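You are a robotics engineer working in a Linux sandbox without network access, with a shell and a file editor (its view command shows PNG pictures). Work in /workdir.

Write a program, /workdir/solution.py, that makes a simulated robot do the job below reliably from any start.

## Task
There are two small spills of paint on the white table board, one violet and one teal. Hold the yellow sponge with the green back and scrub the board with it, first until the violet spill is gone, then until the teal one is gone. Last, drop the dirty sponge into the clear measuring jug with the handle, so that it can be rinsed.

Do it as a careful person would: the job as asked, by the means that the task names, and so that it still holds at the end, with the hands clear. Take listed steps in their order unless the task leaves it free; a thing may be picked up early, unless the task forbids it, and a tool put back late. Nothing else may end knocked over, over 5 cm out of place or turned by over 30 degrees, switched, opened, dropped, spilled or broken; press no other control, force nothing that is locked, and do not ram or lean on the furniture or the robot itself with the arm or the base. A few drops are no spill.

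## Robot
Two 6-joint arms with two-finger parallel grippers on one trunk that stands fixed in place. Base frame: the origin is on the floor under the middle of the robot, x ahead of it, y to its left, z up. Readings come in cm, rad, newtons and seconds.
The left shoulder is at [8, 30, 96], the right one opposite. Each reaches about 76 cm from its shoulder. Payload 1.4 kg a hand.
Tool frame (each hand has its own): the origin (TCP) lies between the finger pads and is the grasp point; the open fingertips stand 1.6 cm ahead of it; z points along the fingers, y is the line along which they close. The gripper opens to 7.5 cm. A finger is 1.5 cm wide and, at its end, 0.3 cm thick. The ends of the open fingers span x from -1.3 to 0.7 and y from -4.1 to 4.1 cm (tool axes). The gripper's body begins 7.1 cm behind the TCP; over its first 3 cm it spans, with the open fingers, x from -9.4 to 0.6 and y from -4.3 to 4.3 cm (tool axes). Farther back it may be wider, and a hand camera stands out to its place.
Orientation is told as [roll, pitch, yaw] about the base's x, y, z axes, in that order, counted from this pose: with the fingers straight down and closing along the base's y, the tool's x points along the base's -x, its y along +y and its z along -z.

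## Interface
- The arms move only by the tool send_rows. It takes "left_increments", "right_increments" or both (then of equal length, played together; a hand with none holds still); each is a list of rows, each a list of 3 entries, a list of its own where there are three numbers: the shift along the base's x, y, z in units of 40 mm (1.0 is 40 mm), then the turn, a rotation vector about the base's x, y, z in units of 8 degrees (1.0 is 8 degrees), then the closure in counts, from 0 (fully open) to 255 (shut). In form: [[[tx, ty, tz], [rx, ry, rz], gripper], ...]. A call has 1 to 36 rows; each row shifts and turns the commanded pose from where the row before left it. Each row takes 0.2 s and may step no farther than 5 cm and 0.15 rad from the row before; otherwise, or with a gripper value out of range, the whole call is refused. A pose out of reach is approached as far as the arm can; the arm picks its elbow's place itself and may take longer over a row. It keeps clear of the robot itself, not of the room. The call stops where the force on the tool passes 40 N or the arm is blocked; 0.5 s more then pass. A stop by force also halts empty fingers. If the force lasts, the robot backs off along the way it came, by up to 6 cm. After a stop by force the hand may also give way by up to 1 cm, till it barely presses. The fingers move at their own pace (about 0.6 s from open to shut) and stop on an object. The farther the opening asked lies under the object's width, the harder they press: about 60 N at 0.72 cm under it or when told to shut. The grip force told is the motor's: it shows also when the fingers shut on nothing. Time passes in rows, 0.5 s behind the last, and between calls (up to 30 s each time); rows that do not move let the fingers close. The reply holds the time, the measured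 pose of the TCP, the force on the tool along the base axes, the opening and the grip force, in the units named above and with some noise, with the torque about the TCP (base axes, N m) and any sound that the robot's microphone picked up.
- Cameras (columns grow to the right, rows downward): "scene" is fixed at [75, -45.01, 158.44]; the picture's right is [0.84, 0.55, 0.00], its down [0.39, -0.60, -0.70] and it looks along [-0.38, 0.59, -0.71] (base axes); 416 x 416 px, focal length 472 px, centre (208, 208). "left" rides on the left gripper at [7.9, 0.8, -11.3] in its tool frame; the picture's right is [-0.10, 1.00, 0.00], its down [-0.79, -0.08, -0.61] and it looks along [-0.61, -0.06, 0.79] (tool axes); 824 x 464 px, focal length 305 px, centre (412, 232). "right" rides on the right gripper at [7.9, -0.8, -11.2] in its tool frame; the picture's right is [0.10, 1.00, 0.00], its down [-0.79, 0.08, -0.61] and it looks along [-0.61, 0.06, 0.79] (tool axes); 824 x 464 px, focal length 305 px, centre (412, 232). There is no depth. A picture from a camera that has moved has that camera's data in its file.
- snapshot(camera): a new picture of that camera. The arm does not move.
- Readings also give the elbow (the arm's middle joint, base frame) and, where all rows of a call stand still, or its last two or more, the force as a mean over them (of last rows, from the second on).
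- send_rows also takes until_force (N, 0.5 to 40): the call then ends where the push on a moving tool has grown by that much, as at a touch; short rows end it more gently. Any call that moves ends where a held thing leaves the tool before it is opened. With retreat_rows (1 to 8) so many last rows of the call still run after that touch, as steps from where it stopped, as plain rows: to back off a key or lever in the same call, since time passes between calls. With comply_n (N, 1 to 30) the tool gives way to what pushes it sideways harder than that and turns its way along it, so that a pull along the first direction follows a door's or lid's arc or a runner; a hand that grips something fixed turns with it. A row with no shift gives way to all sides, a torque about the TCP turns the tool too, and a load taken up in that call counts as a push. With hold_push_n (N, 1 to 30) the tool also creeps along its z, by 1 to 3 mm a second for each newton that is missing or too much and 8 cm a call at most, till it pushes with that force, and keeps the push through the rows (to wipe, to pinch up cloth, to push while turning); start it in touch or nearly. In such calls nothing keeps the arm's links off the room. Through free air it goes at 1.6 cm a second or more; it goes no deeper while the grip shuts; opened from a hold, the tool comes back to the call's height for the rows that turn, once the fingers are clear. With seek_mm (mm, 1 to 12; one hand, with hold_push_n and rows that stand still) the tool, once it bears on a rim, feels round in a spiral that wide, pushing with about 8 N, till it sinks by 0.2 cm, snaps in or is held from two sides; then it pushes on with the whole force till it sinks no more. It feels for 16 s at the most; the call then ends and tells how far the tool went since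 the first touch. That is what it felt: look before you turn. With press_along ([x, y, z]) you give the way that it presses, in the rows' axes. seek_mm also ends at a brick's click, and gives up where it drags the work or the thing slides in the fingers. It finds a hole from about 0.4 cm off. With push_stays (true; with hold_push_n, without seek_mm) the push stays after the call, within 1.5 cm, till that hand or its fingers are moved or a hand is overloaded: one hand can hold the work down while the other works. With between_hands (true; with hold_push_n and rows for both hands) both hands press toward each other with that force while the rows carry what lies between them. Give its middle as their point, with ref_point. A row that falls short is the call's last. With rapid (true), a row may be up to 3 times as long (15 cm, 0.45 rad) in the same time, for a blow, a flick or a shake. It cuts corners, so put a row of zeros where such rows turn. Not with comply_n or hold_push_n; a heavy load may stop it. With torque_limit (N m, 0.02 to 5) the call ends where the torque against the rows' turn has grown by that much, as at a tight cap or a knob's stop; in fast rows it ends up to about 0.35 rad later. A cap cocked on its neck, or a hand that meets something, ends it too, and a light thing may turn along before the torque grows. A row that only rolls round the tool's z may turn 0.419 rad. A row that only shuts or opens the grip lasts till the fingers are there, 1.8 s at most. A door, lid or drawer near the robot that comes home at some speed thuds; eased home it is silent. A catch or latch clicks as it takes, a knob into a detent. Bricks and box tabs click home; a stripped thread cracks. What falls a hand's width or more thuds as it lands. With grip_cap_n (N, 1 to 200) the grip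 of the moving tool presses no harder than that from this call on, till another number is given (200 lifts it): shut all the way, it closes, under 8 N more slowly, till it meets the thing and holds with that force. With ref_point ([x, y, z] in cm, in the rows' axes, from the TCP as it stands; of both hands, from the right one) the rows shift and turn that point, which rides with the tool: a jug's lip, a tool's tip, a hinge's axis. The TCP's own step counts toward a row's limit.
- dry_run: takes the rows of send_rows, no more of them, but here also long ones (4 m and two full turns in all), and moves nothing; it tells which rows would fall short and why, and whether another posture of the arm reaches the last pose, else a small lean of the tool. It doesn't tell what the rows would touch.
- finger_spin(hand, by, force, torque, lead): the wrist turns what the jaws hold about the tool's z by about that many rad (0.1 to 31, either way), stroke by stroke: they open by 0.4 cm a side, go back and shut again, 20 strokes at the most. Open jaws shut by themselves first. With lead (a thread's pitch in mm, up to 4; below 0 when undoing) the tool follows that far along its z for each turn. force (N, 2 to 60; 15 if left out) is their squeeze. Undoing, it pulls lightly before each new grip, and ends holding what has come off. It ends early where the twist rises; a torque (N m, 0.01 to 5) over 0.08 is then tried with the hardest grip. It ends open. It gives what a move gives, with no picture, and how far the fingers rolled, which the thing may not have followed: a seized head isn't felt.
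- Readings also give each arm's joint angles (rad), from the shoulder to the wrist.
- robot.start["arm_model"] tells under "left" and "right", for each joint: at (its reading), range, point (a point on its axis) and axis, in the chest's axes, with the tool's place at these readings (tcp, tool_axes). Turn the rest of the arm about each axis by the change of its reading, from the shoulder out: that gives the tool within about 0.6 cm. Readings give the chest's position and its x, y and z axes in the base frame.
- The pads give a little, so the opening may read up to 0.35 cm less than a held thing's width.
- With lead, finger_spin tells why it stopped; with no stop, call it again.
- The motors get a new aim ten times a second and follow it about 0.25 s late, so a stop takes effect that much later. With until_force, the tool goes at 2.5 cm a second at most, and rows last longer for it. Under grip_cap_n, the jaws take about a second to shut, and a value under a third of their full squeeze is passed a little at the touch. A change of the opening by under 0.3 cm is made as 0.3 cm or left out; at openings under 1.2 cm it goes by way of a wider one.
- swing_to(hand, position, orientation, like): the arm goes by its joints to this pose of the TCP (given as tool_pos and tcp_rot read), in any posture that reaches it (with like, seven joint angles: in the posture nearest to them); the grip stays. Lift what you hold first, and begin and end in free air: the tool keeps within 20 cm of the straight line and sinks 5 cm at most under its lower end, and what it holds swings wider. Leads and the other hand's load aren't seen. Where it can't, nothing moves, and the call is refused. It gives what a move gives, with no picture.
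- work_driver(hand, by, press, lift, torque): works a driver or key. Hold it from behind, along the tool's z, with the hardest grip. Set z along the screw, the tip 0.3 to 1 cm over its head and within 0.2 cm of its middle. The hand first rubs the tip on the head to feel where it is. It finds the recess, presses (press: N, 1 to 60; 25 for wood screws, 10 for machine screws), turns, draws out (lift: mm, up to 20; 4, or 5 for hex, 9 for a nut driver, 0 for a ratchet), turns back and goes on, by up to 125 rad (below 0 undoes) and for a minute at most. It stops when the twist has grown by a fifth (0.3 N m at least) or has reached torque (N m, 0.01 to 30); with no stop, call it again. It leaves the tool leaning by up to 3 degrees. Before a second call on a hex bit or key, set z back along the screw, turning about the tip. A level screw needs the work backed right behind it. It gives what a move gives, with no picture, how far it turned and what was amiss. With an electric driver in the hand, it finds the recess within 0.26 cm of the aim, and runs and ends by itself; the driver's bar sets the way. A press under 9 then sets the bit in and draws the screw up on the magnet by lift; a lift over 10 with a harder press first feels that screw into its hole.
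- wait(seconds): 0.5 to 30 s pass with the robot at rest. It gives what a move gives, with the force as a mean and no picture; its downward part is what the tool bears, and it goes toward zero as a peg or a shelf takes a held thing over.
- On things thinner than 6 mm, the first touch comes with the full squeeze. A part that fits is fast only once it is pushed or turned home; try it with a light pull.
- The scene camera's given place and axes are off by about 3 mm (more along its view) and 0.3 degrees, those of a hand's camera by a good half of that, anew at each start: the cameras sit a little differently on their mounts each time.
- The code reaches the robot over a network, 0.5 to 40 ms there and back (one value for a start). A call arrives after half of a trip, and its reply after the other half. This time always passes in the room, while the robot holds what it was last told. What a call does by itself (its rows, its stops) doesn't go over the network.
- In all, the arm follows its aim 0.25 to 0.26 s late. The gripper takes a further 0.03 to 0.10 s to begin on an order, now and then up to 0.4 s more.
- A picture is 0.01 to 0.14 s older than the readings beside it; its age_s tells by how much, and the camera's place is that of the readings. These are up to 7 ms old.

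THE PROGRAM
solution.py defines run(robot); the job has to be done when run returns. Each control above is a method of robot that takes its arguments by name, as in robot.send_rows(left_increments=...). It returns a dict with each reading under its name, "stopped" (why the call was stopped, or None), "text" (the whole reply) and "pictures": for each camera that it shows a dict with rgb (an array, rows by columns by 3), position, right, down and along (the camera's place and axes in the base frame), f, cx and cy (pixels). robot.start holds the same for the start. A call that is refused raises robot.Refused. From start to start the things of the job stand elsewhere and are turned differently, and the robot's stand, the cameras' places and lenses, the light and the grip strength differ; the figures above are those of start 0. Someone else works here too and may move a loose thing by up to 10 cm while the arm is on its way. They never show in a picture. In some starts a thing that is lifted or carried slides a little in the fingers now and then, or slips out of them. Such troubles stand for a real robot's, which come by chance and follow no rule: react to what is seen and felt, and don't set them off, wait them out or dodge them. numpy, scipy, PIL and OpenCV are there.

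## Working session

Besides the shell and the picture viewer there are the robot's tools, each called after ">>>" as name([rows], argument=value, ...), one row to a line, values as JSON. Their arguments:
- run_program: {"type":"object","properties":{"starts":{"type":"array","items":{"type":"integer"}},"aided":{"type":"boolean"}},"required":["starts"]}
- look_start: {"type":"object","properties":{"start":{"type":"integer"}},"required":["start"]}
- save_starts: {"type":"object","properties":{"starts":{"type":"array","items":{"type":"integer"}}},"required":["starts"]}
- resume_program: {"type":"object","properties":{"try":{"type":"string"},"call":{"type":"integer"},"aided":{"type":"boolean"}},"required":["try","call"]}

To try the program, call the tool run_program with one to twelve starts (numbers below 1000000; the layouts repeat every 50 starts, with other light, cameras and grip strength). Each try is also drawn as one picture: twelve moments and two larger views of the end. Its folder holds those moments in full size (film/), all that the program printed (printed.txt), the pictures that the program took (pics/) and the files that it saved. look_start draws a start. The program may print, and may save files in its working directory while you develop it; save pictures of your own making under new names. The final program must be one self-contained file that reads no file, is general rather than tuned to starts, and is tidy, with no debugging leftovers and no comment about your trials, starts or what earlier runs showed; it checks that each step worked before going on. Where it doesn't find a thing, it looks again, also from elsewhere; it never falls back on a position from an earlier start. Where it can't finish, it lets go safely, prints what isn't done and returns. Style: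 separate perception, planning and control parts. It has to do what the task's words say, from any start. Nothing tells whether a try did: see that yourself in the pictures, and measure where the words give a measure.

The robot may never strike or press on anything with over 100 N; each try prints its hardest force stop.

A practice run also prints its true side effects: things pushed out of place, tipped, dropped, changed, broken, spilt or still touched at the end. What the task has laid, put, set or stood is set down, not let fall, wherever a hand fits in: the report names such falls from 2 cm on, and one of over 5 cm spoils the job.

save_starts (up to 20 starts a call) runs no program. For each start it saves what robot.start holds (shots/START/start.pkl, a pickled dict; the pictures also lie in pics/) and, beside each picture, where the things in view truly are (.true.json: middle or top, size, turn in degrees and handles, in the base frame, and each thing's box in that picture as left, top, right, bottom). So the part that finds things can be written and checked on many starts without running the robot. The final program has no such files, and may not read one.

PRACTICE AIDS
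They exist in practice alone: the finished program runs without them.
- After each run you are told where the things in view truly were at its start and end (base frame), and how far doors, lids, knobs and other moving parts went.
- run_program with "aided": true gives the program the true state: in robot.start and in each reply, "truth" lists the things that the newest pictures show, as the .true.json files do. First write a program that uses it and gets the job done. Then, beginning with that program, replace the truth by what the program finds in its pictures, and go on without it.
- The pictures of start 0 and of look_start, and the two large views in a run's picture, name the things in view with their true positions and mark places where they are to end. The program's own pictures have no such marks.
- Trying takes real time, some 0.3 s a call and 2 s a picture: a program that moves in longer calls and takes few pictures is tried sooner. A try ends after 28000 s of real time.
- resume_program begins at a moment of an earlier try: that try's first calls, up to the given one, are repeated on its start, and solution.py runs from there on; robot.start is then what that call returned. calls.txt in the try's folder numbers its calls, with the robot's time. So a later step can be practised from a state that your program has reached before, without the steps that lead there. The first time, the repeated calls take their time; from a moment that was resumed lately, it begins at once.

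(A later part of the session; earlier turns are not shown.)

>>> run_program(starts=[20,21,22,23,24,25,26,27,28,29,30,31], aided=false)

```text
start 20: the program ran to its end; ended at 194 s after 139 calls; force stops 0; side effects: none; picture: runs/020_start20/film.png
truly, at the start (base frame, cm): sponge middle [30.1, -1.9, 77.6]; measuring jug middle [56.7, 17.7, 83.2], turned -111.0 degrees; spirit level middle [53.5, -21.0, 78.6], turned -90.0 degrees; cup of varnish middle [52.0, -48.0, 79.6], turned -90.0 degrees; flat brush middle [64.0, -28.0, 76.8], turned -90.0 degrees; jug of pouring medium middle [72.0, -46.0, 83.3], turned -90.0 degrees; blower switch middle [82.0, -26.9, 81.4], slid to 0.0 (shut 0.0, open 1.4); paint blower middle [80.5, -24.1, 78.5], turned -62.0 degrees; dial middle [78.0, -8.0, 80.8], turned to 0.0 degrees (shut 0.0, open 355.0)
truly, at the end (base frame, cm): sponge middle [57.5, 19.3, 81.0]; measuring jug middle [56.7, 17.7, 83.2], turned -111.0 degrees; cup of varnish middle [52.0, -48.0, 79.6], turned -90.0 degrees; spirit level middle [53.5, -21.0, 78.6], turned -90.0 degrees; medium pump middle [70.1, -46.0, 93.9], slid to -0.0 (shut 0.0, open 1.3)
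truly, parts that move: blower switch slides from 0 (shut) to 14 (open) mm: 0 at the start, 0 to 0 on the way, 0 at the end; dial turns from 0 (shut) to 355 (open) degrees: 0 at the start, 0 to 0 on the way, 0 at the end; medium pump slides from 0 (shut) to 13 (open) mm: -0 at the start, -0 to -0 on the way, -0 at the end; gas knob of the torch turns from 0 (shut) to 90 (open) degrees: 0 at the start, 0 to 0 on the way, 0 at the end; igniter of the torch slides from 0 (shut) to 4 (open) mm: -0 at the start, -0 to -0 on the way, -0 at the end
Both spills are gone and the sponge is in the jug.

start 21: the program ran to its end; ended at 187 s after 128 calls; force stops 0; side effects: none; picture: runs/020_start21/film.png
truly, at the start (base frame, cm): sponge middle [49.1, -12.3, 77.6]; measuring jug middle [62.6, 14.7, 83.2], turned -38.0 degrees; paper towel middle [72.3, 37.6, 76.0], its own corners [[52.6, 36.0, 76.1], [73.9, 17.9, 76.0], [92.0, 39.1, 76.0], [70.8, 57.2, 76.1]], 100% lying open; paint tray middle [30.0, 65.5, 81.1], turned to 0.0 degrees (shut 0.0, open 360.0); cream grip mat middle [33.8, 65.0, 76.2], turned -35.0 degrees; spirit level middle [73.9, -12.4, 78.6], turned -45.0 degrees
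truly, at the end (base frame, cm): sponge middle [61.8, 15.7, 80.9]; measuring jug middle [62.6, 14.7, 83.2], turned -38.0 degrees; wet bloom painting middle [35.0, 67.0, 83.6], turned -70.0 degrees; paint tray middle [30.0, 65.5, 81.1], turned to 0.0 degrees (shut 0.0, open 360.0); cream grip mat middle [33.8, 65.0, 76.2], turned -35.0 degrees
truly, parts that move: paint tray turns from 0 (shut) to 360 (open) degrees: 0 at the start, 0 to 0 on the way, 0 at the end; dial turns from 0 (shut) to 355 (open) degrees: 0 at the start, 0 to 0 on the way, 0 at the end; gas knob of the torch turns from 0 (shut) to 90 (open) degrees: 0 at the start, 0 to 0 on the way, 0 at the end; igniter of the torch slides from 0 (shut) to 4 (open) mm: -0 at the start, -0 to -0 on the way, -0 at the end; spray cleaner trigger turns from 0 (shut) to 20 (open) degrees: -0 at the start, -0 to -0 on the way, -0 at the end
Both spills are gone and the sponge is in the jug.

start 22: the program ran to its end; ended at 259 s after 166 calls; force stops 0; side effects: none; picture: runs/020_start22/film.png
truly, at the start (base frame, cm): sponge middle [48.7, -17.3, 77.6]; measuring jug middle [49.0, 9.2, 83.2], turned 127.0 degrees; wet bloom painting middle [35.0, 60.0, 83.6], turned -70.0 degrees; paint tray middle [30.0, 58.4, 81.1], turned to 0.0 degrees (shut 0.0, open 360.0); cream grip mat middle [33.8, 57.9, 76.2], turned -35.0 degrees; paper towel middle [72.3, 30.5, 76.0], its own corners [[52.6, 29.0, 76.1], [73.9, 10.8, 76.0], [92.0, 32.1, 76.0], [70.8, 50.2, 76.1]], 100% lying open; spirit level middle [73.9, -19.4, 78.6], turned -45.0 degrees
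truly, at the end (base frame, cm): sponge middle [50.1, 8.3, 80.9]; measuring jug middle [49.0, 9.2, 83.2], turned 127.0 degrees; wet bloom painting middle [35.0, 60.0, 83.6], turned -70.0 degrees; paint tray middle [30.0, 58.4, 81.1], turned to 0.0 degrees (shut 0.0, open 360.0); cream grip mat middle [33.8, 57.9, 76.2], turned -35.0 degrees
truly, parts that move: paint tray turns from 0 (shut) to 360 (open) degrees: 0 at the start, 0 to 0 on the way, 0 at the end; dial turns from 0 (shut) to 355 (open) degrees: 0 at the start, 0 to 0 on the way, 0 at the end; medium pump slides from 0 (shut) to 13 (open) mm: -0 at the start, -0 to -0 on the way, -0 at the end; gas knob of the torch turns from 0 (shut) to 90 (open) degrees: 0 at the start, 0 to 0 on the way, 0 at the end; igniter of the torch slides from 0 (shut) to 4 (open) mm: -0 at the start, -0 to -0 on the way, -0 at the end
Both spills are gone and the sponge is in the jug.

start 23: the program ran to its end; ended at 193 s after 132 calls; force stops 0; side effects: none; picture: runs/020_start23/film.png
truly, at the start (base frame, cm): sponge middle [41.7, -7.6, 77.6]; measuring jug middle [55.7, 18.0, 83.2], turned -141.0 degrees; paper towel middle [68.8, 41.1, 76.0], its own corners [[49.1, 39.6, 76.1], [70.3, 21.4, 76.0], [88.4, 42.7, 76.0], [67.2, 60.8, 76.1]], 100% lying open; spirit level middle [70.4, -8.8, 78.6], turned -45.0 degrees; cream grip mat middle [30.3, 68.5, 76.2], turned -35.0 degrees; dial middle [78.5, 17.7, 80.8], turned to 0.0 degrees (shut 0.0, open 355.0); timer middle [78.5, 17.7, 77.7], turned -45.0 degrees
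truly, at the end (base frame, cm): sponge middle [56.5, 19.9, 81.1]; measuring jug middle [55.7, 18.0, 83.2], turned -141.0 degrees; paint tray middle [26.5, 69.0, 81.1], turned to 0.0 degrees (shut 0.0, open 360.0); cream grip mat middle [30.3, 68.5, 76.2], turned -35.0 degrees
truly, parts that move: dial turns from 0 (shut) to 355 (open) degrees: 0 at the start, 0 to 0 on the way, 0 at the end; paint tray turns from 0 (shut) to 360 (open) degrees: 0 at the start, 0 to 0 on the way, 0 at the end; gas knob of the torch turns from 0 (shut) to 90 (open) degrees: 0 at the start, 0 to 0 on the way, 0 at the end; igniter of the torch slides from 0 (shut) to 4 (open) mm: -0 at the start, -0 to -0 on the way, -0 at the end; spray cleaner trigger turns from 0 (shut) to 20 (open) degrees: -0 at the start, -0 to -0 on the way, -0 at the end
Both spills are gone and the sponge is in the jug.

start 24: the program ran to its end; ended at 200 s after 135 calls; force stops 0; side effects: none; picture: runs/020_start24/film.png
truly, at the start (base frame, cm): sponge middle [59.0, -5.8, 77.6]; measuring jug middle [59.7, 21.4, 83.2], turned 163.0 degrees; paint tray middle [37.1, 65.5, 81.1], turned to 0.0 degrees (shut 0.0, open 360.0); cream grip mat middle [40.9, 65.0, 76.2], turned -35.0 degrees; wet bloom painting middle [42.1, 67.0, 83.6], turned -70.0 degrees; paper towel middle [79.4, 37.6, 76.0], its own corners [[59.7, 36.0, 76.1], [80.9, 17.9, 76.0], [99.0, 39.1, 76.0], [77.8, 57.2, 76.1]], 100% lying open
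truly, at the end (base frame, cm): sponge middle [61.3, 21.6, 81.1]; measuring jug middle [59.7, 21.4, 83.2], turned 163.0 degrees; paint tray middle [37.1, 65.5, 81.1], turned to 0.0 degrees (shut 0.0, open 360.0); wet bloom painting middle [42.1, 67.0, 83.6], turned -70.0 degrees; turntable middle [37.0, 65.1, 77.9], turned -45.0 degrees; cream grip mat middle [40.9, 65.0, 76.2], turned -35.0 degrees
truly, parts that move: paint tray turns from 0 (shut) to 360 (open) degrees: 0 at the start, 0 to 0 on the way, 0 at the end; dial turns from 0 (shut) to 355 (open) degrees: 0 at the start, 0 to 0 on the way, 0 at the end; medium pump slides from 0 (shut) to 13 (open) mm: -0 at the start, -0 to -0 on the way, -0 at the end; gas knob of the torch turns from 0 (shut) to 90 (open) degrees: 0 at the start, 0 to 0 on the way, 0 at the end; igniter of the torch slides from 0 (shut) to 4 (open) mm: -0 at the start, -0 to -0 on the way, -0 at the end
Both spills are gone and the sponge is in the jug.

start 25: the program ran to its end; ended at 822 s after 635 calls; force stops 0; side effects: none; picture: runs/020_start25/film.png
truly, at the start (base frame, cm): sponge middle [30.8, -4.0, 77.6]; measuring jug middle [62.9, 17.2, 83.2], turned -118.0 degrees; spirit level middle [53.5, -21.0, 78.6], turned -90.0 degrees; cup of varnish middle [52.0, -48.0, 79.6], turned -90.0 degrees; flat brush middle [64.0, -28.0, 76.8], turned -90.0 degrees; jug of pouring medium middle [72.0, -46.0, 83.3], turned -90.0 degrees; blower switch middle [82.0, -26.9, 81.4], slid to 0.0 (shut 0.0, open 1.4); paint blower middle [80.5, -24.1, 78.5], turned -62.0 degrees; dial middle [78.0, -8.0, 80.8], turned to 0.0 degrees (shut 0.0, open 355.0)
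truly, at the end (base frame, cm): sponge middle [30.9, -4.5, 77.6]; measuring jug middle [62.9, 17.2, 83.2], turned -118.0 degrees; cup of varnish middle [52.0, -48.0, 79.6], turned -90.0 degrees; medium pump middle [70.1, -46.0, 93.9], slid to -0.0 (shut 0.0, open 1.3); spirit level middle [53.5, -21.0, 78.6], turned -90.0 degrees
truly, parts that move: blower switch slides from 0 (shut) to 14 (open) mm: 0 at the start, 0 to 0 on the way, 0 at the end; dial turns from 0 (shut) to 355 (open) degrees: 0 at the start, 0 to 0 on the way, 0 at the end; medium pump slides from 0 (shut) to 13 (open) mm: -0 at the start, -0 to -0 on the way, -0 at the end
Setback: this hold does not reach the paint
Setback: this hold does not reach the paint
Setback: this hold does not reach the paint
Setback: this hold does not reach the paint
Setback: this hold does not reach the paint
Setback: this hold does not reach the paint
Setback: this hold does not reach the paint
Setback: this hold does not reach the paint
Setback: this hold does not reach the paint
Setback: this hold does not reach the paint
Setback: this hold does not reach the paint
Setback: this hold does not reach the paint
Setback: this hold does not reach the paint
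Setback: this hold does not reach the paint
Setback: this hold does not reach the paint
Setback: this hold does not reach the paint
Not done: the teal spill is not seen to be gone; the sponge is not seen in the jug.

start 26: the program ran to its end; ended at 195 s after 135 calls; force stops 0; side effects: none; picture: runs/020_start26/film.png
truly, at the start (base frame, cm): sponge middle [46.8, -11.0, 77.6]; measuring jug middle [56.3, 13.6, 83.2], turned 126.0 degrees; paper towel middle [72.3, 37.6, 76.0], its own corners [[52.6, 36.0, 76.1], [73.9, 17.9, 76.0], [92.0, 39.1, 76.0], [70.8, 57.2, 76.1]], 100% lying open; paint tray middle [30.0, 65.5, 81.1], turned to 0.0 degrees (shut 0.0, open 360.0); cream grip mat middle [33.8, 65.0, 76.2], turned -35.0 degrees; spirit level middle [73.9, -12.4, 78.6], turned -45.0 degrees
truly, at the end (base frame, cm): sponge middle [57.5, 12.6, 80.9]; measuring jug middle [56.4, 13.6, 83.2], turned 126.0 degrees; wet bloom painting middle [35.0, 67.0, 83.6], turned -70.0 degrees; paint tray middle [30.0, 65.5, 81.1], turned to 0.0 degrees (shut 0.0, open 360.0); cream grip mat middle [33.8, 65.0, 76.2], turned -35.0 degrees
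truly, parts that move: paint tray turns from 0 (shut) to 360 (open) degrees: 0 at the start, 0 to 0 on the way, 0 at the end; dial turns from 0 (shut) to 355 (open) degrees: 0 at the start, 0 to 0 on the way, 0 at the end; gas knob of the torch turns from 0 (shut) to 90 (open) degrees: 0 at the start, 0 to 0 on the way, 0 at the end; igniter of the torch slides from 0 (shut) to 4 (open) mm: -0 at the start, -0 to -0 on the way, -0 at the end; spray cleaner trigger turns from 0 (shut) to 20 (open) degrees: -0 at the start, -0 to -0 on the way, -0 at the end
Both spills are gone and the sponge is in the jug.

start 27: the program ran to its end; ended at 417 s after 613 calls; force stops 0; side effects: none; picture: runs/020_start27/film.png
truly, at the start (base frame, cm): sponge middle [24.2, -38.4, 77.6]; measuring jug middle [47.9, -16.3, 83.2], turned -22.0 degrees; spirit level middle [43.5, -56.0, 78.6], turned -90.0 degrees; paint tray middle [67.5, 30.0, 81.1], turned to 0.0 degrees (shut 0.0, open 360.0); turntable middle [67.2, 29.9, 77.9], turned -90.0 degrees; dial middle [68.0, -43.0, 80.8], turned to 0.0 degrees (shut 0.0, open 355.0); cream grip mat middle [69.8, 27.0, 76.2], turned -80.0 degrees; wet bloom painting middle [72.2, 27.7, 83.6], turned -115.0 degrees; timer middle [68.0, -43.0, 77.7], turned -90.0 degrees; flat brush middle [54.0, -63.0, 76.8], turned -90.0 degrees; magenta-tipped stir stick middle [56.5, 63.5, 76.1], turned -4.0 degrees; paper towel middle [77.7, -19.6, 76.0], its own corners [[62.7, -6.7, 76.1], [64.9, -34.6, 76.0], [92.7, -32.4, 76.0], [90.5, -4.6, 76.1]], 100% lying open; violet-tipped stir stick middle [57.0, 66.5, 76.1], turned 2.0 degrees; black-tipped stir stick middle [56.0, 69.7, 76.1], turned -1.0 degrees
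truly, at the end (base frame, cm): sponge middle [24.2, -38.4, 77.6]; measuring jug middle [47.9, -16.3, 83.2], turned -22.0 degrees; spirit level middle [43.5, -56.0, 78.6], turned -90.0 degrees; flat brush middle [54.0, -63.0, 76.8], turned -90.0 degrees
truly, parts that move: paint tray turns from 0 (shut) to 360 (open) degrees: 0 at the start, 0 to 0 on the way, 0 at the end; dial turns from 0 (shut) to 355 (open) degrees: 0 at the start, 0 to 0 on the way, 0 at the end
Setback: the fingers do not line up with the sponge
Setback: the fingers do not line up with the sponge
Setback: the fingers do not line up with the sponge
Setback: the fingers do not line up with the sponge
Setback: the fingers do not line up with the sponge
Setback: the fingers do not line up with the sponge
Setback: the fingers do not line up with the sponge
Setback: the fingers do not line up with the sponge
Setback: the fingers do not line up with the sponge
Setback: the fingers do not line up with the sponge
Setback: the fingers do not line up with the sponge
Setback: the fingers do not line up with the sponge
Setback: the fingers do not line up with the sponge
Setback: the fingers do not line up with the sponge
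Setback: the fingers do not line up with the sponge
Setback: the fingers do not line up with the sponge
Not done: the violet spill is not seen to be gone; the teal spill is not seen to be gone; the sponge is not seen in the jug.

start 28: the program ran to its end; ended at 191 s after 127 calls; force stops 0; side effects: none; picture: runs/020_start28/film.png
truly, at the start (base frame, cm): sponge middle [49.1, -14.0, 77.6]; measuring jug middle [56.7, 24.2, 83.2], turned -20.0 degrees; paper towel middle [75.8, 41.1, 76.0], its own corners [[56.2, 39.6, 76.1], [77.4, 21.4, 76.0], [95.5, 42.7, 76.0], [74.3, 60.8, 76.1]], 100% lying open; paint tray middle [33.6, 69.0, 81.1], turned to 0.0 degrees (shut 0.0, open 360.0); cream grip mat middle [37.3, 68.5, 76.2], turned -35.0 degrees; spirit level middle [77.4, -8.8, 78.6], turned -45.0 degrees
truly, at the end (base frame, cm): sponge middle [55.7, 23.3, 81.1]; measuring jug middle [56.7, 24.2, 83.2], turned -20.0 degrees; paint tray middle [33.6, 69.0, 81.1], turned to 0.0 degrees (shut 0.0, open 360.0); wet bloom painting middle [38.5, 70.6, 83.6], turned -70.0 degrees; cream grip mat middle [37.3, 68.5, 76.2], turned -35.0 degrees
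truly, parts that move: paint tray turns from 0 (shut) to 360 (open) degrees: 0 at the start, 0 to 0 on the way, 0 at the end; dial turns from 0 (shut) to 355 (open) degrees: 0 at the start, 0 to 0 on the way, 0 at the end; medium pump slides from 0 (shut) to 13 (open) mm: -0 at the start, -0 to -0 on the way, -0 at the end; gas knob of the torch turns from 0 (shut) to 90 (open) degrees: 0 at the start, 0 to 0 on the way, 0 at the end; igniter of the torch slides from 0 (shut) to 4 (open) mm: -0 at the start, -0 to -0 on the way, -0 at the end
Both spills are gone and the sponge is in the jug.

start 29: the program ran to its end; ended at 195 s after 134 calls; force stops 0; side effects: none; picture: runs/020_start29/film.png
truly, at the start (base frame, cm): sponge middle [49.4, -10.7, 77.6]; measuring jug middle [46.2, 15.4, 83.2], turned 144.0 degrees; paper towel middle [72.3, 37.6, 76.0], its own corners [[52.6, 36.0, 76.1], [73.9, 17.9, 76.0], [92.0, 39.1, 76.0], [70.8, 57.2, 76.1]], 100% lying open; paint tray middle [30.0, 65.5, 81.1], turned to 0.0 degrees (shut 0.0, open 360.0); cream grip mat middle [33.8, 65.0, 76.2], turned -35.0 degrees; spirit level middle [73.9, -12.4, 78.6], turned -45.0 degrees
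truly, at the end (base frame, cm): sponge middle [47.7, 14.9, 81.0]; measuring jug middle [46.2, 15.4, 83.2], turned 144.0 degrees; wet bloom painting middle [35.0, 67.0, 83.6], turned -70.0 degrees; paint tray middle [30.0, 65.5, 81.1], turned to 0.0 degrees (shut 0.0, open 360.0); cream grip mat middle [33.8, 65.0, 76.2], turned -35.0 degrees
truly, parts that move: paint tray turns from 0 (shut) to 360 (open) degrees: 0 at the start, 0 to 0 on the way, 0 at the end; dial turns from 0 (shut) to 355 (open) degrees: 0 at the start, 0 to 0 on the way, 0 at the end; medium pump slides from 0 (shut) to 13 (open) mm: -0 at the start, -0 to -0 on the way, -0 at the end; gas knob of the torch turns from 0 (shut) to 90 (open) degrees: 0 at the start, 0 to 0 on the way, 0 at the end
Both spills are gone and the sponge is in the jug.

start 30: the program ran to its end; ended at 189 s after 129 calls; force stops 0; side effects: none; picture: runs/020_start30/film.png
truly, at the start (base frame, cm): sponge middle [44.9, -11.5, 77.6]; measuring jug middle [49.7, 15.3, 83.2], turned -58.0 degrees; paper towel middle [72.3, 37.6, 76.0], its own corners [[52.6, 36.0, 76.1], [73.9, 17.9, 76.0], [92.0, 39.1, 76.0], [70.8, 57.2, 76.1]], 100% lying open; paint tray middle [30.0, 65.5, 81.1], turned to 0.0 degrees (shut 0.0, open 360.0); cream grip mat middle [33.8, 65.0, 76.2], turned -35.0 degrees; spirit level middle [73.9, -12.4, 78.6], turned -45.0 degrees
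truly, at the end (base frame, cm): sponge middle [48.5, 16.2, 81.1]; measuring jug middle [49.7, 15.3, 83.2], turned -58.0 degrees; wet bloom painting middle [35.0, 67.0, 83.6], turned -70.0 degrees; paint tray middle [30.0, 65.5, 81.1], turned to 0.0 degrees (shut 0.0, open 360.0); cream grip mat middle [33.8, 65.0, 76.2], turned -35.0 degrees
truly, parts that move: paint tray turns from 0 (shut) to 360 (open) degrees: 0 at the start, 0 to 0 on the way, 0 at the end; dial turns from 0 (shut) to 355 (open) degrees: 0 at the start, 0 to 0 on the way, 0 at the end; medium pump slides from 0 (shut) to 13 (open) mm: -0 at the start, -0 to -0 on the way, -0 at the end; gas knob of the torch turns from 0 (shut) to 90 (open) degrees: 0 at the start, 0 to 0 on the way, 0 at the end
Both spills are gone and the sponge is in the jug.

start 31: the program ran to its end; ended at 190 s after 132 calls; force stops 0; side effects: none; picture: runs/020_start31/film.png
truly, at the start (base frame, cm): sponge middle [49.0, -7.4, 77.6]; measuring jug middle [61.6, 17.1, 83.2], turned -152.0 degrees; paper towel middle [75.8, 41.1, 76.0], its own corners [[56.2, 39.6, 76.1], [77.4, 21.4, 76.0], [95.5, 42.7, 76.0], [74.3, 60.8, 76.1]], 100% lying open; paint tray middle [33.6, 69.0, 81.1], turned to 0.0 degrees (shut 0.0, open 360.0); cream grip mat middle [37.3, 68.5, 76.2], turned -35.0 degrees; spirit level middle [77.4, -8.8, 78.6], turned -45.0 degrees
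truly, at the end (base frame, cm): sponge middle [63.7, 17.1, 81.1]; measuring jug middle [61.6, 17.1, 83.2], turned -152.0 degrees; paint tray middle [33.6, 69.0, 81.1], turned to 0.0 degrees (shut 0.0, open 360.0); wet bloom painting middle [38.5, 70.6, 83.6], turned -70.0 degrees; cream grip mat middle [37.3, 68.5, 76.2], turned -35.0 degrees
truly, parts that move: paint tray turns from 0 (shut) to 360 (open) degrees: 0 at the start, 0 to 0 on the way, 0 at the end; dial turns from 0 (shut) to 355 (open) degrees: 0 at the start, 0 to 0 on the way, 0 at the end; medium pump slides from 0 (shut) to 13 (open) mm: -0 at the start, -0 to -0 on the way, -0 at the end; gas knob of the torch turns from 0 (shut) to 90 (open) degrees: 0 at the start, 0 to 0 on the way, 0 at the end; spray cleaner trigger turns from 0 (shut) to 20 (open) degrees: -0 at the start, -0 to -0 on the way, -0 at the end
Both spills are gone and the sponge is in the jug.
```

View /workdir/runs/020_start25/film.png

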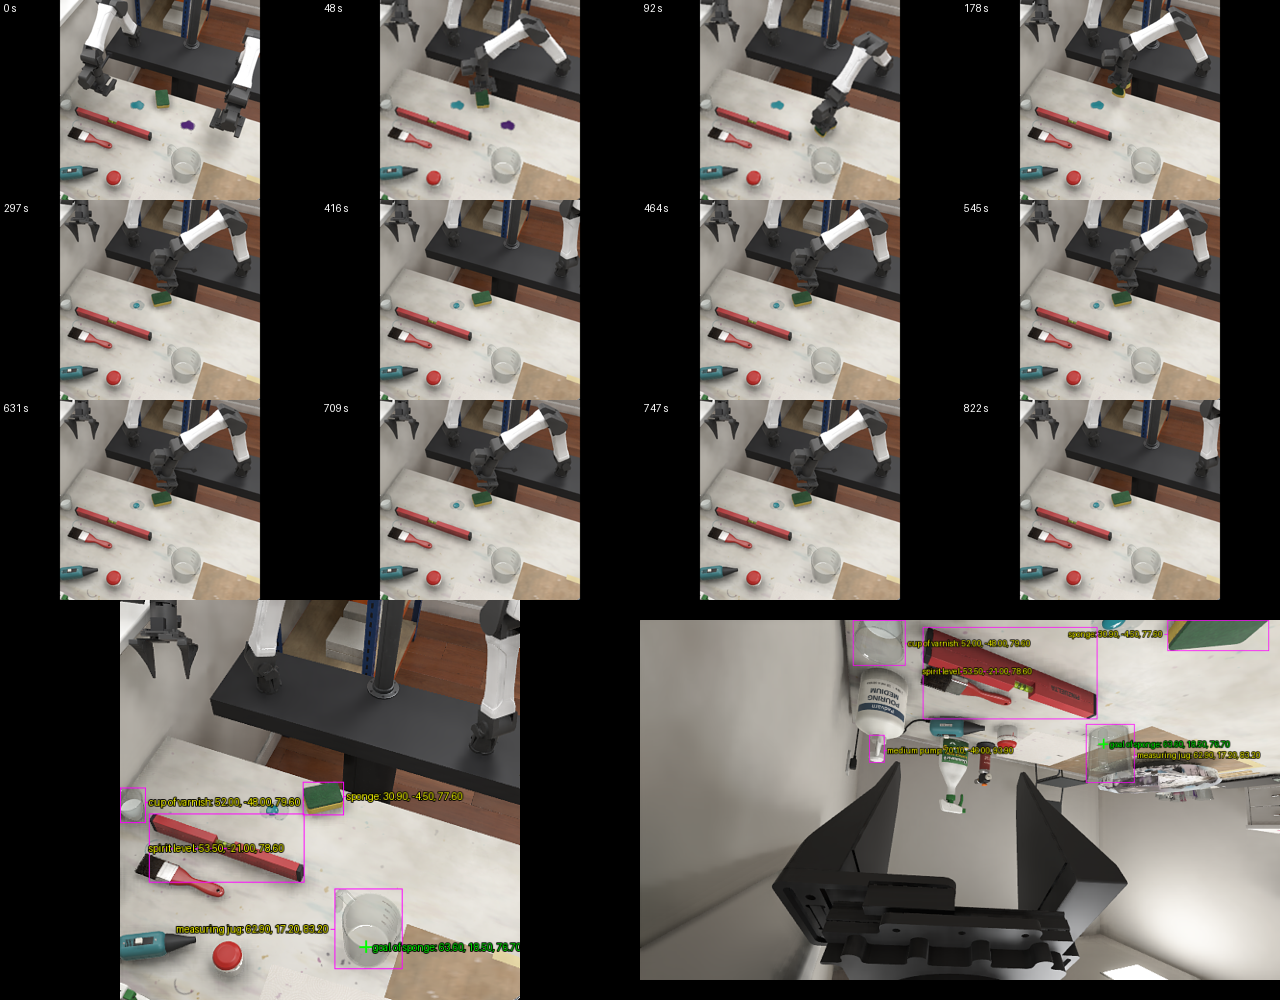

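View /workdir/runs/020_start27/film.png

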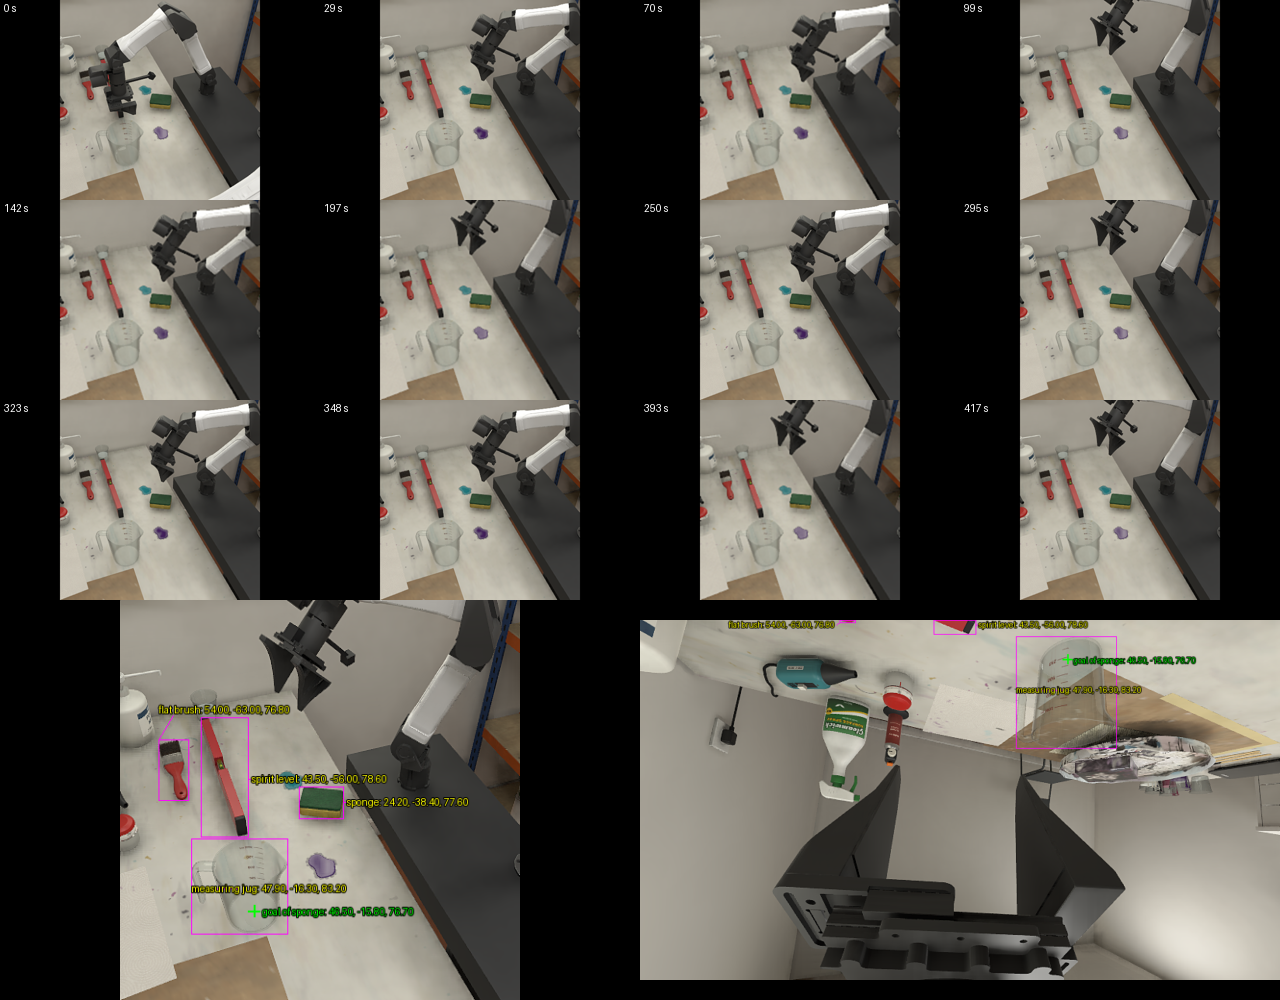

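```bash
cd /workdir && ls && cat devlib.py && cat build.sh && ls runs/020_start27 && ls runs/020_start27/pics | head -30 && head -60 runs/020_start27/calls.txt | cut -c1-200
```

```text
build.sh
cal1.py
cal2.py
cal3.py
chk.py
dev_tail.py
devlib.py
ed.py
exp_base.py
faults.py
jug1.py
jug2.py
jug3.py
lg.sh
montage.py
mp.py
mq.py
ov.py
perc.py
perc_old.py
pics
pv.py
runs
shots
solution.py
spfit.py
src
src_009
src_013
start0
t1.py
t_cl.py
t_kin.py
t_mv.py
t_perc.py
t_plan.py
t_rem.py
t_seg.py
t_stale.py
t_sv.py
t_tr.py
tmp
import json,pickle,numpy as np,cv2
def load(s): return pickle.load(open(f'/workdir/shots/{s}/start.pkl','rb'))
def truth(s):
    th={}
    for c in ['scene','left','right']:
        for t in json.load(open(f'/workdir/shots/{s}/pics/000_{c}.true.json'))['things']:
            th.setdefault(t['name'],t)
    return th
def proj(p,P):
    d=np.asarray(P,float)-p['position']
    z=d@p['along']
    return np.stack([p['cx']+p['f']*(d@p['right'])/z,p['cy']+p['f']*(d@p['down'])/z],-1)
def back(p,uv,z):
    uv=np.asarray(uv,float)
    r=p['along']+((uv[...,0:1]-p['cx'])*p['right']+(uv[...,1:2]-p['cy'])*p['down'])/p['f']
    return p['position']+r*((z-p['position'][2])/r[...,2:3])
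def jug_axis(t):
    a=np.radians(t['yaw']); return np.array(t['centre'][:2])-1.45*np.array([np.cos(a),np.sin(a)]),a
def ortho(p,z=76.0,x0=20,x1=90,y0=-45,y1=45,res=0.2):
    X,Y=np.meshgrid(np.arange(x1,x0,-res),np.arange(y1,y0,-res),indexing='ij')
    uv=proj(p,np.stack([X,Y,np.full_like(X,z)],-1)).astype(np.float32)
    return cv2.remap(p['rgb'],uv[...,0]-.5,uv[...,1]-.5,cv2.INTER_LINEAR),X,Y
def loadpic(path):
    p=json.load(open(path+'.json'))
    p={k:(np.array(v) if isinstance(v,list) else v) for k,v in p.items()}
    p['rgb']=cv2.imread(path+'.png')[:,:,::-1].copy()
    return p
import glob,os
def picfiles(run): return [f[:-4] for f in sorted(glob.glob(f'/workdir/runs/{run}/pics/*.png'),key=lambda f:int(os.path.basename(f).split('_')[0])) if not os.path.basename(f).startswith('000')]
def pic(run,n): return loadpic(picfiles(run)[int(str(n).split('_')[0])])
#!/bin/sh
cd /workdir; cat src/*.py > perc.py
if [ "$1" = final ]; then cp perc.py solution.py; else cat perc.py dev_tail.py > solution.py; fi
python3 -c "import solution"; wc -l solution.py
calls.txt
film
film.png
pics
printed.txt
solution.py
000_left.json
000_left.png
000_right.json
000_right.png
000_scene.json
000_scene.png
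001_scene.json
001_scene.png
008_scene.json
008_scene.png
009_right.json
009_right.png
010_left.json
010_left.png
012_right.json
012_right.png
015_right.json
015_right.png
017_right.json
017_right.png
019_right.json
019_right.png
021_right.json
021_right.png
024_right.json
024_right.png
026_scene.json
026_scene.png
027_right.json
027_right.png
1 0.1 s snapshot
2 2.7 s send_rows
3 5.3 s send_rows
4 7.8 s send_rows
5 10.4 s send_rows
6 10.4 s snapshot
7 10.5 s snapshot
8 10.6 s snapshot
9 13.7 s send_rows
10 13.8 s snapshot
11 15.9 s send_rows
12 15.9 s snapshot
13 18.4 s send_rows
14 18.5 s snapshot
15 19.6 s send_rows
16 19.6 s snapshot
17 20.6 s send_rows
18 20.6 s snapshot
19 22.3 s send_rows
20 22.4 s snapshot
21 25.5 s send_rows
22 25.5 s snapshot
23 25.6 s snapshot
24 25.6 s snapshot
25 28.9 s send_rows
26 28.9 s snapshot
27 29.0 s snapshot
28 29.9 s send_rows
29 30.7 s send_rows
30 31.4 s send_rows
31 32.2 s send_rows
32 32.2 s snapshot
33 33.0 s send_rows
34 33.8 s send_rows
35 34.5 s send_rows
36 35.2 s send_rows
37 35.3 s snapshot
38 36.1 s send_rows
39 36.8 s send_rows
40 37.6 s send_rows
41 38.3 s send_rows
42 38.4 s snapshot
43 39.1 s send_rows
44 39.9 s send_rows
45 40.6 s send_rows
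46 41.4 s send_rows
47 41.4 s snapshot
48 42.2 s send_rows
49 43.0 s send_rows
50 43.7 s send_rows
51 44.5 s send_rows
52 44.5 s snapshot
53 45.3 s send_rows
54 46.0 s send_rows
55 46.8 s send_rows
56 47.5 s send_rows
57 47.6 s snapshot
58 49.8 s send_rows
59 49.9 s snapshot
60 49.9 s snapshot
```

```bash
cd /workdir && cat dev_tail.py; cat lg.sh; cat ed.py; cat t_plan.py; cat t_perc.py; cat faults.py | head -60; ls shots | sort -n | tr '\n' ' '
```

```text
# ---------------- DEV ----------------
import pickle as _pk, time as _tm, traceback as _tb
np.set_printoptions(precision=2, suppress=True, linewidth=170)
_L = []; _D = {'views': [], 'held': [], 'paint': []}; _S = {'truth': {}, 'n': 0, 'job': None}
def _log(*a):
    _L.append('%5.1f %3d ' % (_S['job'].rig.readings['t'] if _S['job'] else 0, _S['n']) + ' '.join(str(x) for x in a))
    open('log.txt', 'w').write('\n'.join(_L) + '\n')
class _Robot:
    def __init__(s, r): s.r = r; s.start = r.start; s.Refused = r.Refused; s._t(r.start)
    def _t(s, rep):
        _S['last'] = [t['name'] for t in rep.get('truth', [])]
        for t in rep.get('truth', []): _S['truth'][t['name']] = t
        return rep
    def send_rows(s, **k):
        _S['n'] += 1; rep = s.r.send_rows(**k)
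        if rep['stopped']: _log('STOP', rep['stopped'][:90])
        return rep
    def snapshot(s, **k):
        _S['n'] += 1; rep = s._t(s.r.snapshot(**k)); _S['k'] = _S.get('k', -1) + 1; rep['pictures'][k['camera']]['n'] = '%d_%s' % (_S['k'], k['camera']); return rep
def _true(n):
    t = _S['truth'].get(n)
    if t is None: return np.full(3, np.nan)
    if n == 'sponge': return np.array(t['centre'])
    return np.r_[np.array(t['centre'][:2]) - 1.45 * heading(deg(t['yaw']))[:2], t['yaw']]
def _wrap(owner, name, after):
    f = owner[name] if isinstance(owner, dict) else getattr(owner, name)
    def g(*a, **k):
        try: r = f(*a, **k)
        except Setback as e:
            if not getattr(e, 'seen', 0): e.seen = 1; _log('SETBACK in', name, e)
            raise
        try: after(r, *a, **k)
        except Exception: _log('logerr', name, _tb.format_exc()[-300:])
        return r
    if isinstance(owner, dict): owner[name] = g
    else: setattr(owner, name, g)
def _ypt(T): return np.degrees(Rotation.from_matrix(T[:3, :3] @ np.diag([-1., 1, -1])).as_euler('xyz')[::-1] * [1, -1, 1]).round(0)
def _vi(r, v, p, f, b): v.n = p.get('n'); _D['views'].append((v.n, f, b))
_wrap(View, '__init__', _vi)
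_wrap(Job, '__init__', lambda r, j, rb: _S.update(job=j))
_wrap(Job, 'survey', lambda r, j: _log('survey rinsing', j.rinsing, 'sponge', j.sponge and (j.sponge.centre, j.sponge.lie[2]), 'true', _true('sponge'), {c: (s.spill.centre, s.spill.whole) for c, s in j.chores.items()}))
def _fj(r, views, near=None):
    pl = square_grid(r.axis if r else _true('measuring jug')[:2], 2.5, .1).reshape(-1, 2) if r or 'measuring jug' in _S['truth'] else None
    sc = [] if pl is None else [jug_scores(v, pl) for v in views]
    _log('jug', r and (r.axis, np.degrees(r.handles).round().astype(int)[[0, -1]], len(r.handles)), 'true', _true('measuring jug'), [(v.n, round(float(s.max()), 2), pl[s.argmax()].round(1)) for v, s in zip(views, sc)])
_wrap(globals(), 'find_jug', _fj)
_wrap(globals(), 'is_sponge_in_jug', lambda r, vs, j: _log('injug', r, [(v.n, [round(float(np.linalg.norm(np.cross(v.rays(p.middle), on_board(j.axis, 4.5) - v.eye))), 1) for p in [SpongePatch(v, m) for m in blobs(v.sponge_coloured, 25)] if np.linalg.norm(np.cross(v.rays(p.middle), on_board(j.axis, 4.5) - v.eye)) < 9]) for v in vs], 'true', _true('sponge')))
_wrap(Kinematics, 'calibrate', lambda r, k, s: (_log('calib', k.base[1].round(), [len(x.places) for x in s], np.degrees(k.offsets).round(1), k.shift), _D.update({'sight%d' % k.base[1].round(): [(x.angles, x.places, x.directions) for x in k.sightings]})))
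_wrap(Job, 'choose', lambda r, j, s: _log('choose', r[0].side, round(r[1].cost, 1), r[1].tool[:3, 3], _ypt(r[1].tool), 'shift', r[1].shift, 'clutter', round(j.planner(r[0]).room_from_clutter(carry_balls(r[1].tool, hand_balls())), 1)))
_wrap(Job, 'close_in', lambda r, j, a, p: _log('closed in', 'err in tool', (np.linalg.inv(a.pose) @ r.frame @ np.linalg.inv(p.sponge.frame) @ p.tool)[:3, 3], 'seen-plan', r.centre - p.sponge.centre, 'seen-true', r.centre - _true('sponge')))
def _ch(r, j, a):
    _log('hold', a.rig.readings[a.side + '_opening'], a.rig.readings[a.side + '_finger_force'], 'held', a.held.centre, 'seen', _S['tr'][0], _S['tr'][1], 'est-true', a.held.carried(a.pose).centre - _true('sponge'), 'tcp', a.pose[:3, 3], _ypt(a.pose))
    _D['held'].append((a.side, a.angles, a.held.centre, _true('sponge')))
_wrap(Job, 'check_hold', _ch)
def _tr(r, v, e, *a):
    if r is None: _log('track none', v.n); _D.setdefault('track', []).append((v.n, e.frame, e.lie, None)); return
    T = np.linalg.inv(v.frame @ np.linalg.inv(_S['job'].rig.arms['left' in v.n].kinematics.camera)) @ r.frame
    _D.setdefault('track', []).append((v.n, e.frame, e.lie, r.frame))
    _S['tr'] = (T[:3, 3], 'pitch %.0f ag %.2f %s' % (np.degrees(np.arctan2(T[2, 0], -T[0, 0])), max(p.agreement(r) for p in sponge_patches(v)), v.n))
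_wrap(globals(), 'track_sponge', _tr)
_wrap(Arm, 'touch_down', lambda r, a, t, p: _log('down', a.pose[:3, 3] - t[:3, 3], 'F', a.rig.readings[a.side + '_force'], _ypt(t)))
_wrap(globals(), 'spiral', lambda r, p: _log('spiral', p.radii, round(p.cost, 1)))
def _wr(r, b, a, s, c, j): _log('remains', c, [(m.centre, round(m.radius, 2)) for m in r[0]][:5], 'insight %.2f' % r[1], [v.n for v in b + a]); _D['paint'].append((c, s.centre, s.radius, [(v.n, v.frame, v.balls) for v in b + a], (j.axis, j.handles)))
_wrap(globals(), 'find_remains', _wr)
_wrap(Arm, 'release', lambda r, a: a.pose[2, 3] < 100 and _log('release', a.side, a.pose[:3, 3], _ypt(a.pose)))
for _n in ('advance', 'rub', 'drop', 'pick_up', 'calibrate', 'drag_clear'): _wrap(Job, _n, lambda *a: None)
_run = run
def run(robot):
    try: _run(_Robot(robot))
    except Exception: _log(_tb.format_exc()); raise
    finally: _pk.dump(_D, open('dev.pkl', 'wb'))
#!/bin/sh
# lg.sh run [grep -v pattern]
sed 's/np.float64//g; s/array//g; s/[(]\+\[/[/g; s/\][)]\+/]/g; s/  \+/ /g; s/, /,/g' runs/$1/log.txt | grep -Ev "${2:-^$}" | cut -c1-${3:-200}
def sub(path,pairs):
    s=open(path).read()
    for a,b in pairs:
        assert s.count(a)==1,(path,a,s.count(a)); s=s.replace(a,b)
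    open(path,'w').write(s)
def between(path,a,b,new):
    s=open(path).read(); i=s.index(a); j=s.index(b,i) if b else len(s); open(path,'w').write(s[:i]+new+s[j:])
A='src/a_head.py'; B='src/b_perception.py'; C='src/c_planning.py'; D='src/d_control.py'; T='dev_tail.py'
import perc as P, time, types
from devlib import *
np.set_printoptions(precision=1,suppress=True,linewidth=150)
def ypt(T): return np.degrees(P.Rotation.from_matrix(T[:3,:3]@np.diag([-1.,1,-1])).as_euler('xyz')[::-1]*[1,-1,1]).round(0)
for s in range(20):
    d=load(s); J=P.Job(types.SimpleNamespace(start=d)); p=d['pictures']['scene']; v=P.View(p,J.rig.scene_pose,J.rig.balls())
    J.note_things(v); j,a=jug_axis(truth(s)['measuring jug']); t=time.time(); f=P.find_jug([v]); t1=time.time()-t
    J.jug=P.Jug(j,a+np.radians([-8,0,8]))
    if J.sponge is None: J.sponge=P.find_sponge(v,0)
    J.chores.setdefault("teal",P.Chore(P.Spill(np.array([60,-18.]),3.7,True)))
    t=time.time(); c,arm,plan=J.best_grasp(J.sponge); t2=time.time()-t; pl=J.planner(arm); held=P.held_in(plan.tool,plan.sponge)
    sc=[pl.scrub(held,J.chores[c].spill.centre) for c in P.COLOURS]; dr=pl.drop(held)
    print(s,arm.side,'%.1f'%c,ypt(plan.tool),len(pl.calibration_poses(J.sponge)),[('%.1f'%x.cost,float(x.radii.min())) for x in sc],'drop %.1f'%dr.cost,ypt(dr.tool)[:2],'z %.1f'%(dr.tool[2,3]-P.RIM_Z),'t %.1f %.1f'%(t1,t2))
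# perception on saved starts (scene view) and on the first survey of runs; prints only what is odd
import sys,perc as P
from devlib import *
from multiprocessing import Pool
def one(s):
    d=load(s); th=truth(s); p=d['pictures']['scene']
    class R: start=d
    rig=P.Rig(R); v=P.View(p,P.camera_pose(p),rig.balls()); v0=P.View(p,P.camera_pose(p),np.zeros((0,4)))
    sp=P.find_sponge(v,0); o=[]
    ag=max(q.agreement(sp) for q in P.sponge_patches(v)) if sp else 0
    e=np.linalg.norm(sp.centre-th['sponge']['centre']) if sp else 99
    if e>1.1 or ag<.88: o.append('sponge e%.1f ag%.2f'%(e,ag))
    off=np.array(th['paper towel']['centre'][:2])-[68.8,41.1] if 'paper towel' in th else None
    for col,ref in zip(P.COLOURS,([36.8,5.8],[55.1,-15.3])):
        q=P.find_spill(v0,col)
        if q is None: o.append(col+' none')
        elif off is not None and (np.linalg.norm(q.centre-ref-off)>1.2 or not 2.7<q.radius<4): o.append('%s %s r%.1f'%(col,(q.centre-ref-off).round(1),q.radius))
    j,a=jug_axis(th['measuring jug']); J=P.find_jug([v])
    if J is None: o.append('jug none')
    elif np.linalg.norm(J.axis-j)>1.1: o.append('jug e%.1f'%np.linalg.norm(J.axis-j))
    w=np.nanmedian(v.sample(p['rgb'].astype(np.float32),P.on_board(P.square_grid(th['sponge']['centre'],9,1))).reshape(-1,3),0)
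    return s,w.round().astype(int).tolist(),o
if __name__=='__main__':
    S=sorted(int(os.path.basename(x)) for x in glob.glob('shots/*'))
    R=Pool(4).map(one,S)
    for r in R:
        if r[2]: print(*r)
    W=np.array([r[1] for r in R]); print(len(R),'white range',W.min(0),W.max(0),'saturated',[r[0] for r in R if max(r[1])>=250])


# ---------------- DEV FAULTS ----------------
_F = {'armed': None}
def _fault_setup(robot):
    _F['kind'] = _KINDS[int(np.asarray(robot.start['pictures']['scene']['rgb']).sum()) % len(_KINDS)]
_send0 = _Robot.send_rows
def _send1(s, **k):
    if _F['armed']:
        (name, rows), = k.items()
        if len(rows) >= _F['armed'][0]:
            _, frac, n, cl = _F['armed']; _F['armed'] = None
            i = int(len(rows) * frac); rows = [[a, b, cl if i <= j < i + n else c] for j, (a, b, c) in enumerate(rows)]
            _log('FAULT fired', _F['kind'], i, len(rows)); k = {name: rows}
    return _send0(s, **k)
_Robot.send_rows = _send1
def _before(owner, name, hook):
    f = getattr(owner, name)
    def g(*a, **k):
        hook(*a, **k); return f(*a, **k)
    setattr(owner, name, g)
def _once(kind):
    if _F['kind'] == kind and not _F.get('done'): _F['done'] = 1; _log('FAULT', kind); return True
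def _h_rub(j, a, p):
    if _once('fall_low'): _F['armed'] = (6, 0.3, 9, 0)
    if j.dirty == ['teal'] and _once('fall_teal'): _F['armed'] = (6, 0.5, 9, 0)
    if _once('slide'): _F['armed'] = (30, 0.5, 4, 55)
def _h_drop(j, a):
    if _once('fall_high'): _F['armed'] = (10, 0.45 + 0.2 * (int(j.sponge_home[0] * 1000) % 10) / 9, 12, 0)
    if _once('jug'): j.jug = Jug(j.jug.axis + [-6.0, -6.5], j.jug.handles)
def _h_close(j, a, p):
    pass
def _h_grasp(j, s):
    if s is j.sponge and any(a.calibrated for a in j.rig.arms) and _once('sponge'):
        object.__setattr__(s, 'frame', moved(s.frame, [-3.0, -5.0, 0.0], [0, 0, 0.4]))
_before(Job, 'rub', _h_rub); _before(Job, 'drop', _h_drop); _before(Job, 'choose', lambda j, p: None); _before(Job, 'plan_grasp', lambda j, a, s: _h_grasp(j, s))
_run2 = run
def run(robot):
    _fault_setup(robot); _run2(robot)
if _SKIP:
    def _noscrub(j, arm, colour):
        j.chores[colour].clean = True; j.dirty.remove(colour)
        if not j.dirty: j.travel(arm, holding_over(arm.held, np.mean([c.spill.centre for c in j.chores.values()], 0), 0.3, 9))
    Job.scrub = _noscrub
0 1 2 3 4 5 6 7 8 9 10 11 12 13 14 15 16 17 18 19 200 201 202 203 204 205 206 207 208 209 210 211 212 213 214 215 216 217 218 219 250 251 252 253 254 255 256 257 258 259 260 261 262 263 264 265 266 267 268 269 
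```

>>> save_starts(starts=[20,21,22,23,24,25,26,27,28,29,30,31,77,127,177,75,125])

```text
shots/20: start.pkl, pics/000_scene.true.json, pics/000_right.true.json, pics/000_left.true.json
shots/21: start.pkl, pics/000_scene.true.json, pics/000_right.true.json, pics/000_left.true.json
shots/22: start.pkl, pics/000_scene.true.json, pics/000_right.true.json, pics/000_left.true.json
shots/23: start.pkl, pics/000_scene.true.json, pics/000_right.true.json, pics/000_left.true.json
shots/24: start.pkl, pics/000_scene.true.json, pics/000_right.true.json, pics/000_left.true.json
shots/25: start.pkl, pics/000_scene.true.json, pics/000_right.true.json, pics/000_left.true.json
shots/26: start.pkl, pics/000_scene.true.json, pics/000_right.true.json, pics/000_left.true.json
shots/27: start.pkl, pics/000_scene.true.json, pics/000_right.true.json, pics/000_left.true.json
shots/28: start.pkl, pics/000_scene.true.json, pics/000_right.true.json, pics/000_left.true.json
shots/29: start.pkl, pics/000_scene.true.json, pics/000_right.true.json, pics/000_left.true.json
shots/30: start.pkl, pics/000_scene.true.json, pics/000_right.true.json, pics/000_left.true.json
shots/31: start.pkl, pics/000_scene.true.json, pics/000_right.true.json, pics/000_left.true.json
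shots/77: start.pkl, pics/000_scene.true.json, pics/000_right.true.json, pics/000_left.true.json
shots/127: start.pkl, pics/000_scene.true.json, pics/000_right.true.json, pics/000_left.true.json
shots/177: start.pkl, pics/000_scene.true.json, pics/000_right.true.json, pics/000_left.true.json
shots/75: start.pkl, pics/000_scene.true.json, pics/000_right.true.json, pics/000_left.true.json
shots/125: start.pkl, pics/000_scene.true.json, pics/000_right.true.json, pics/000_left.true.json
```

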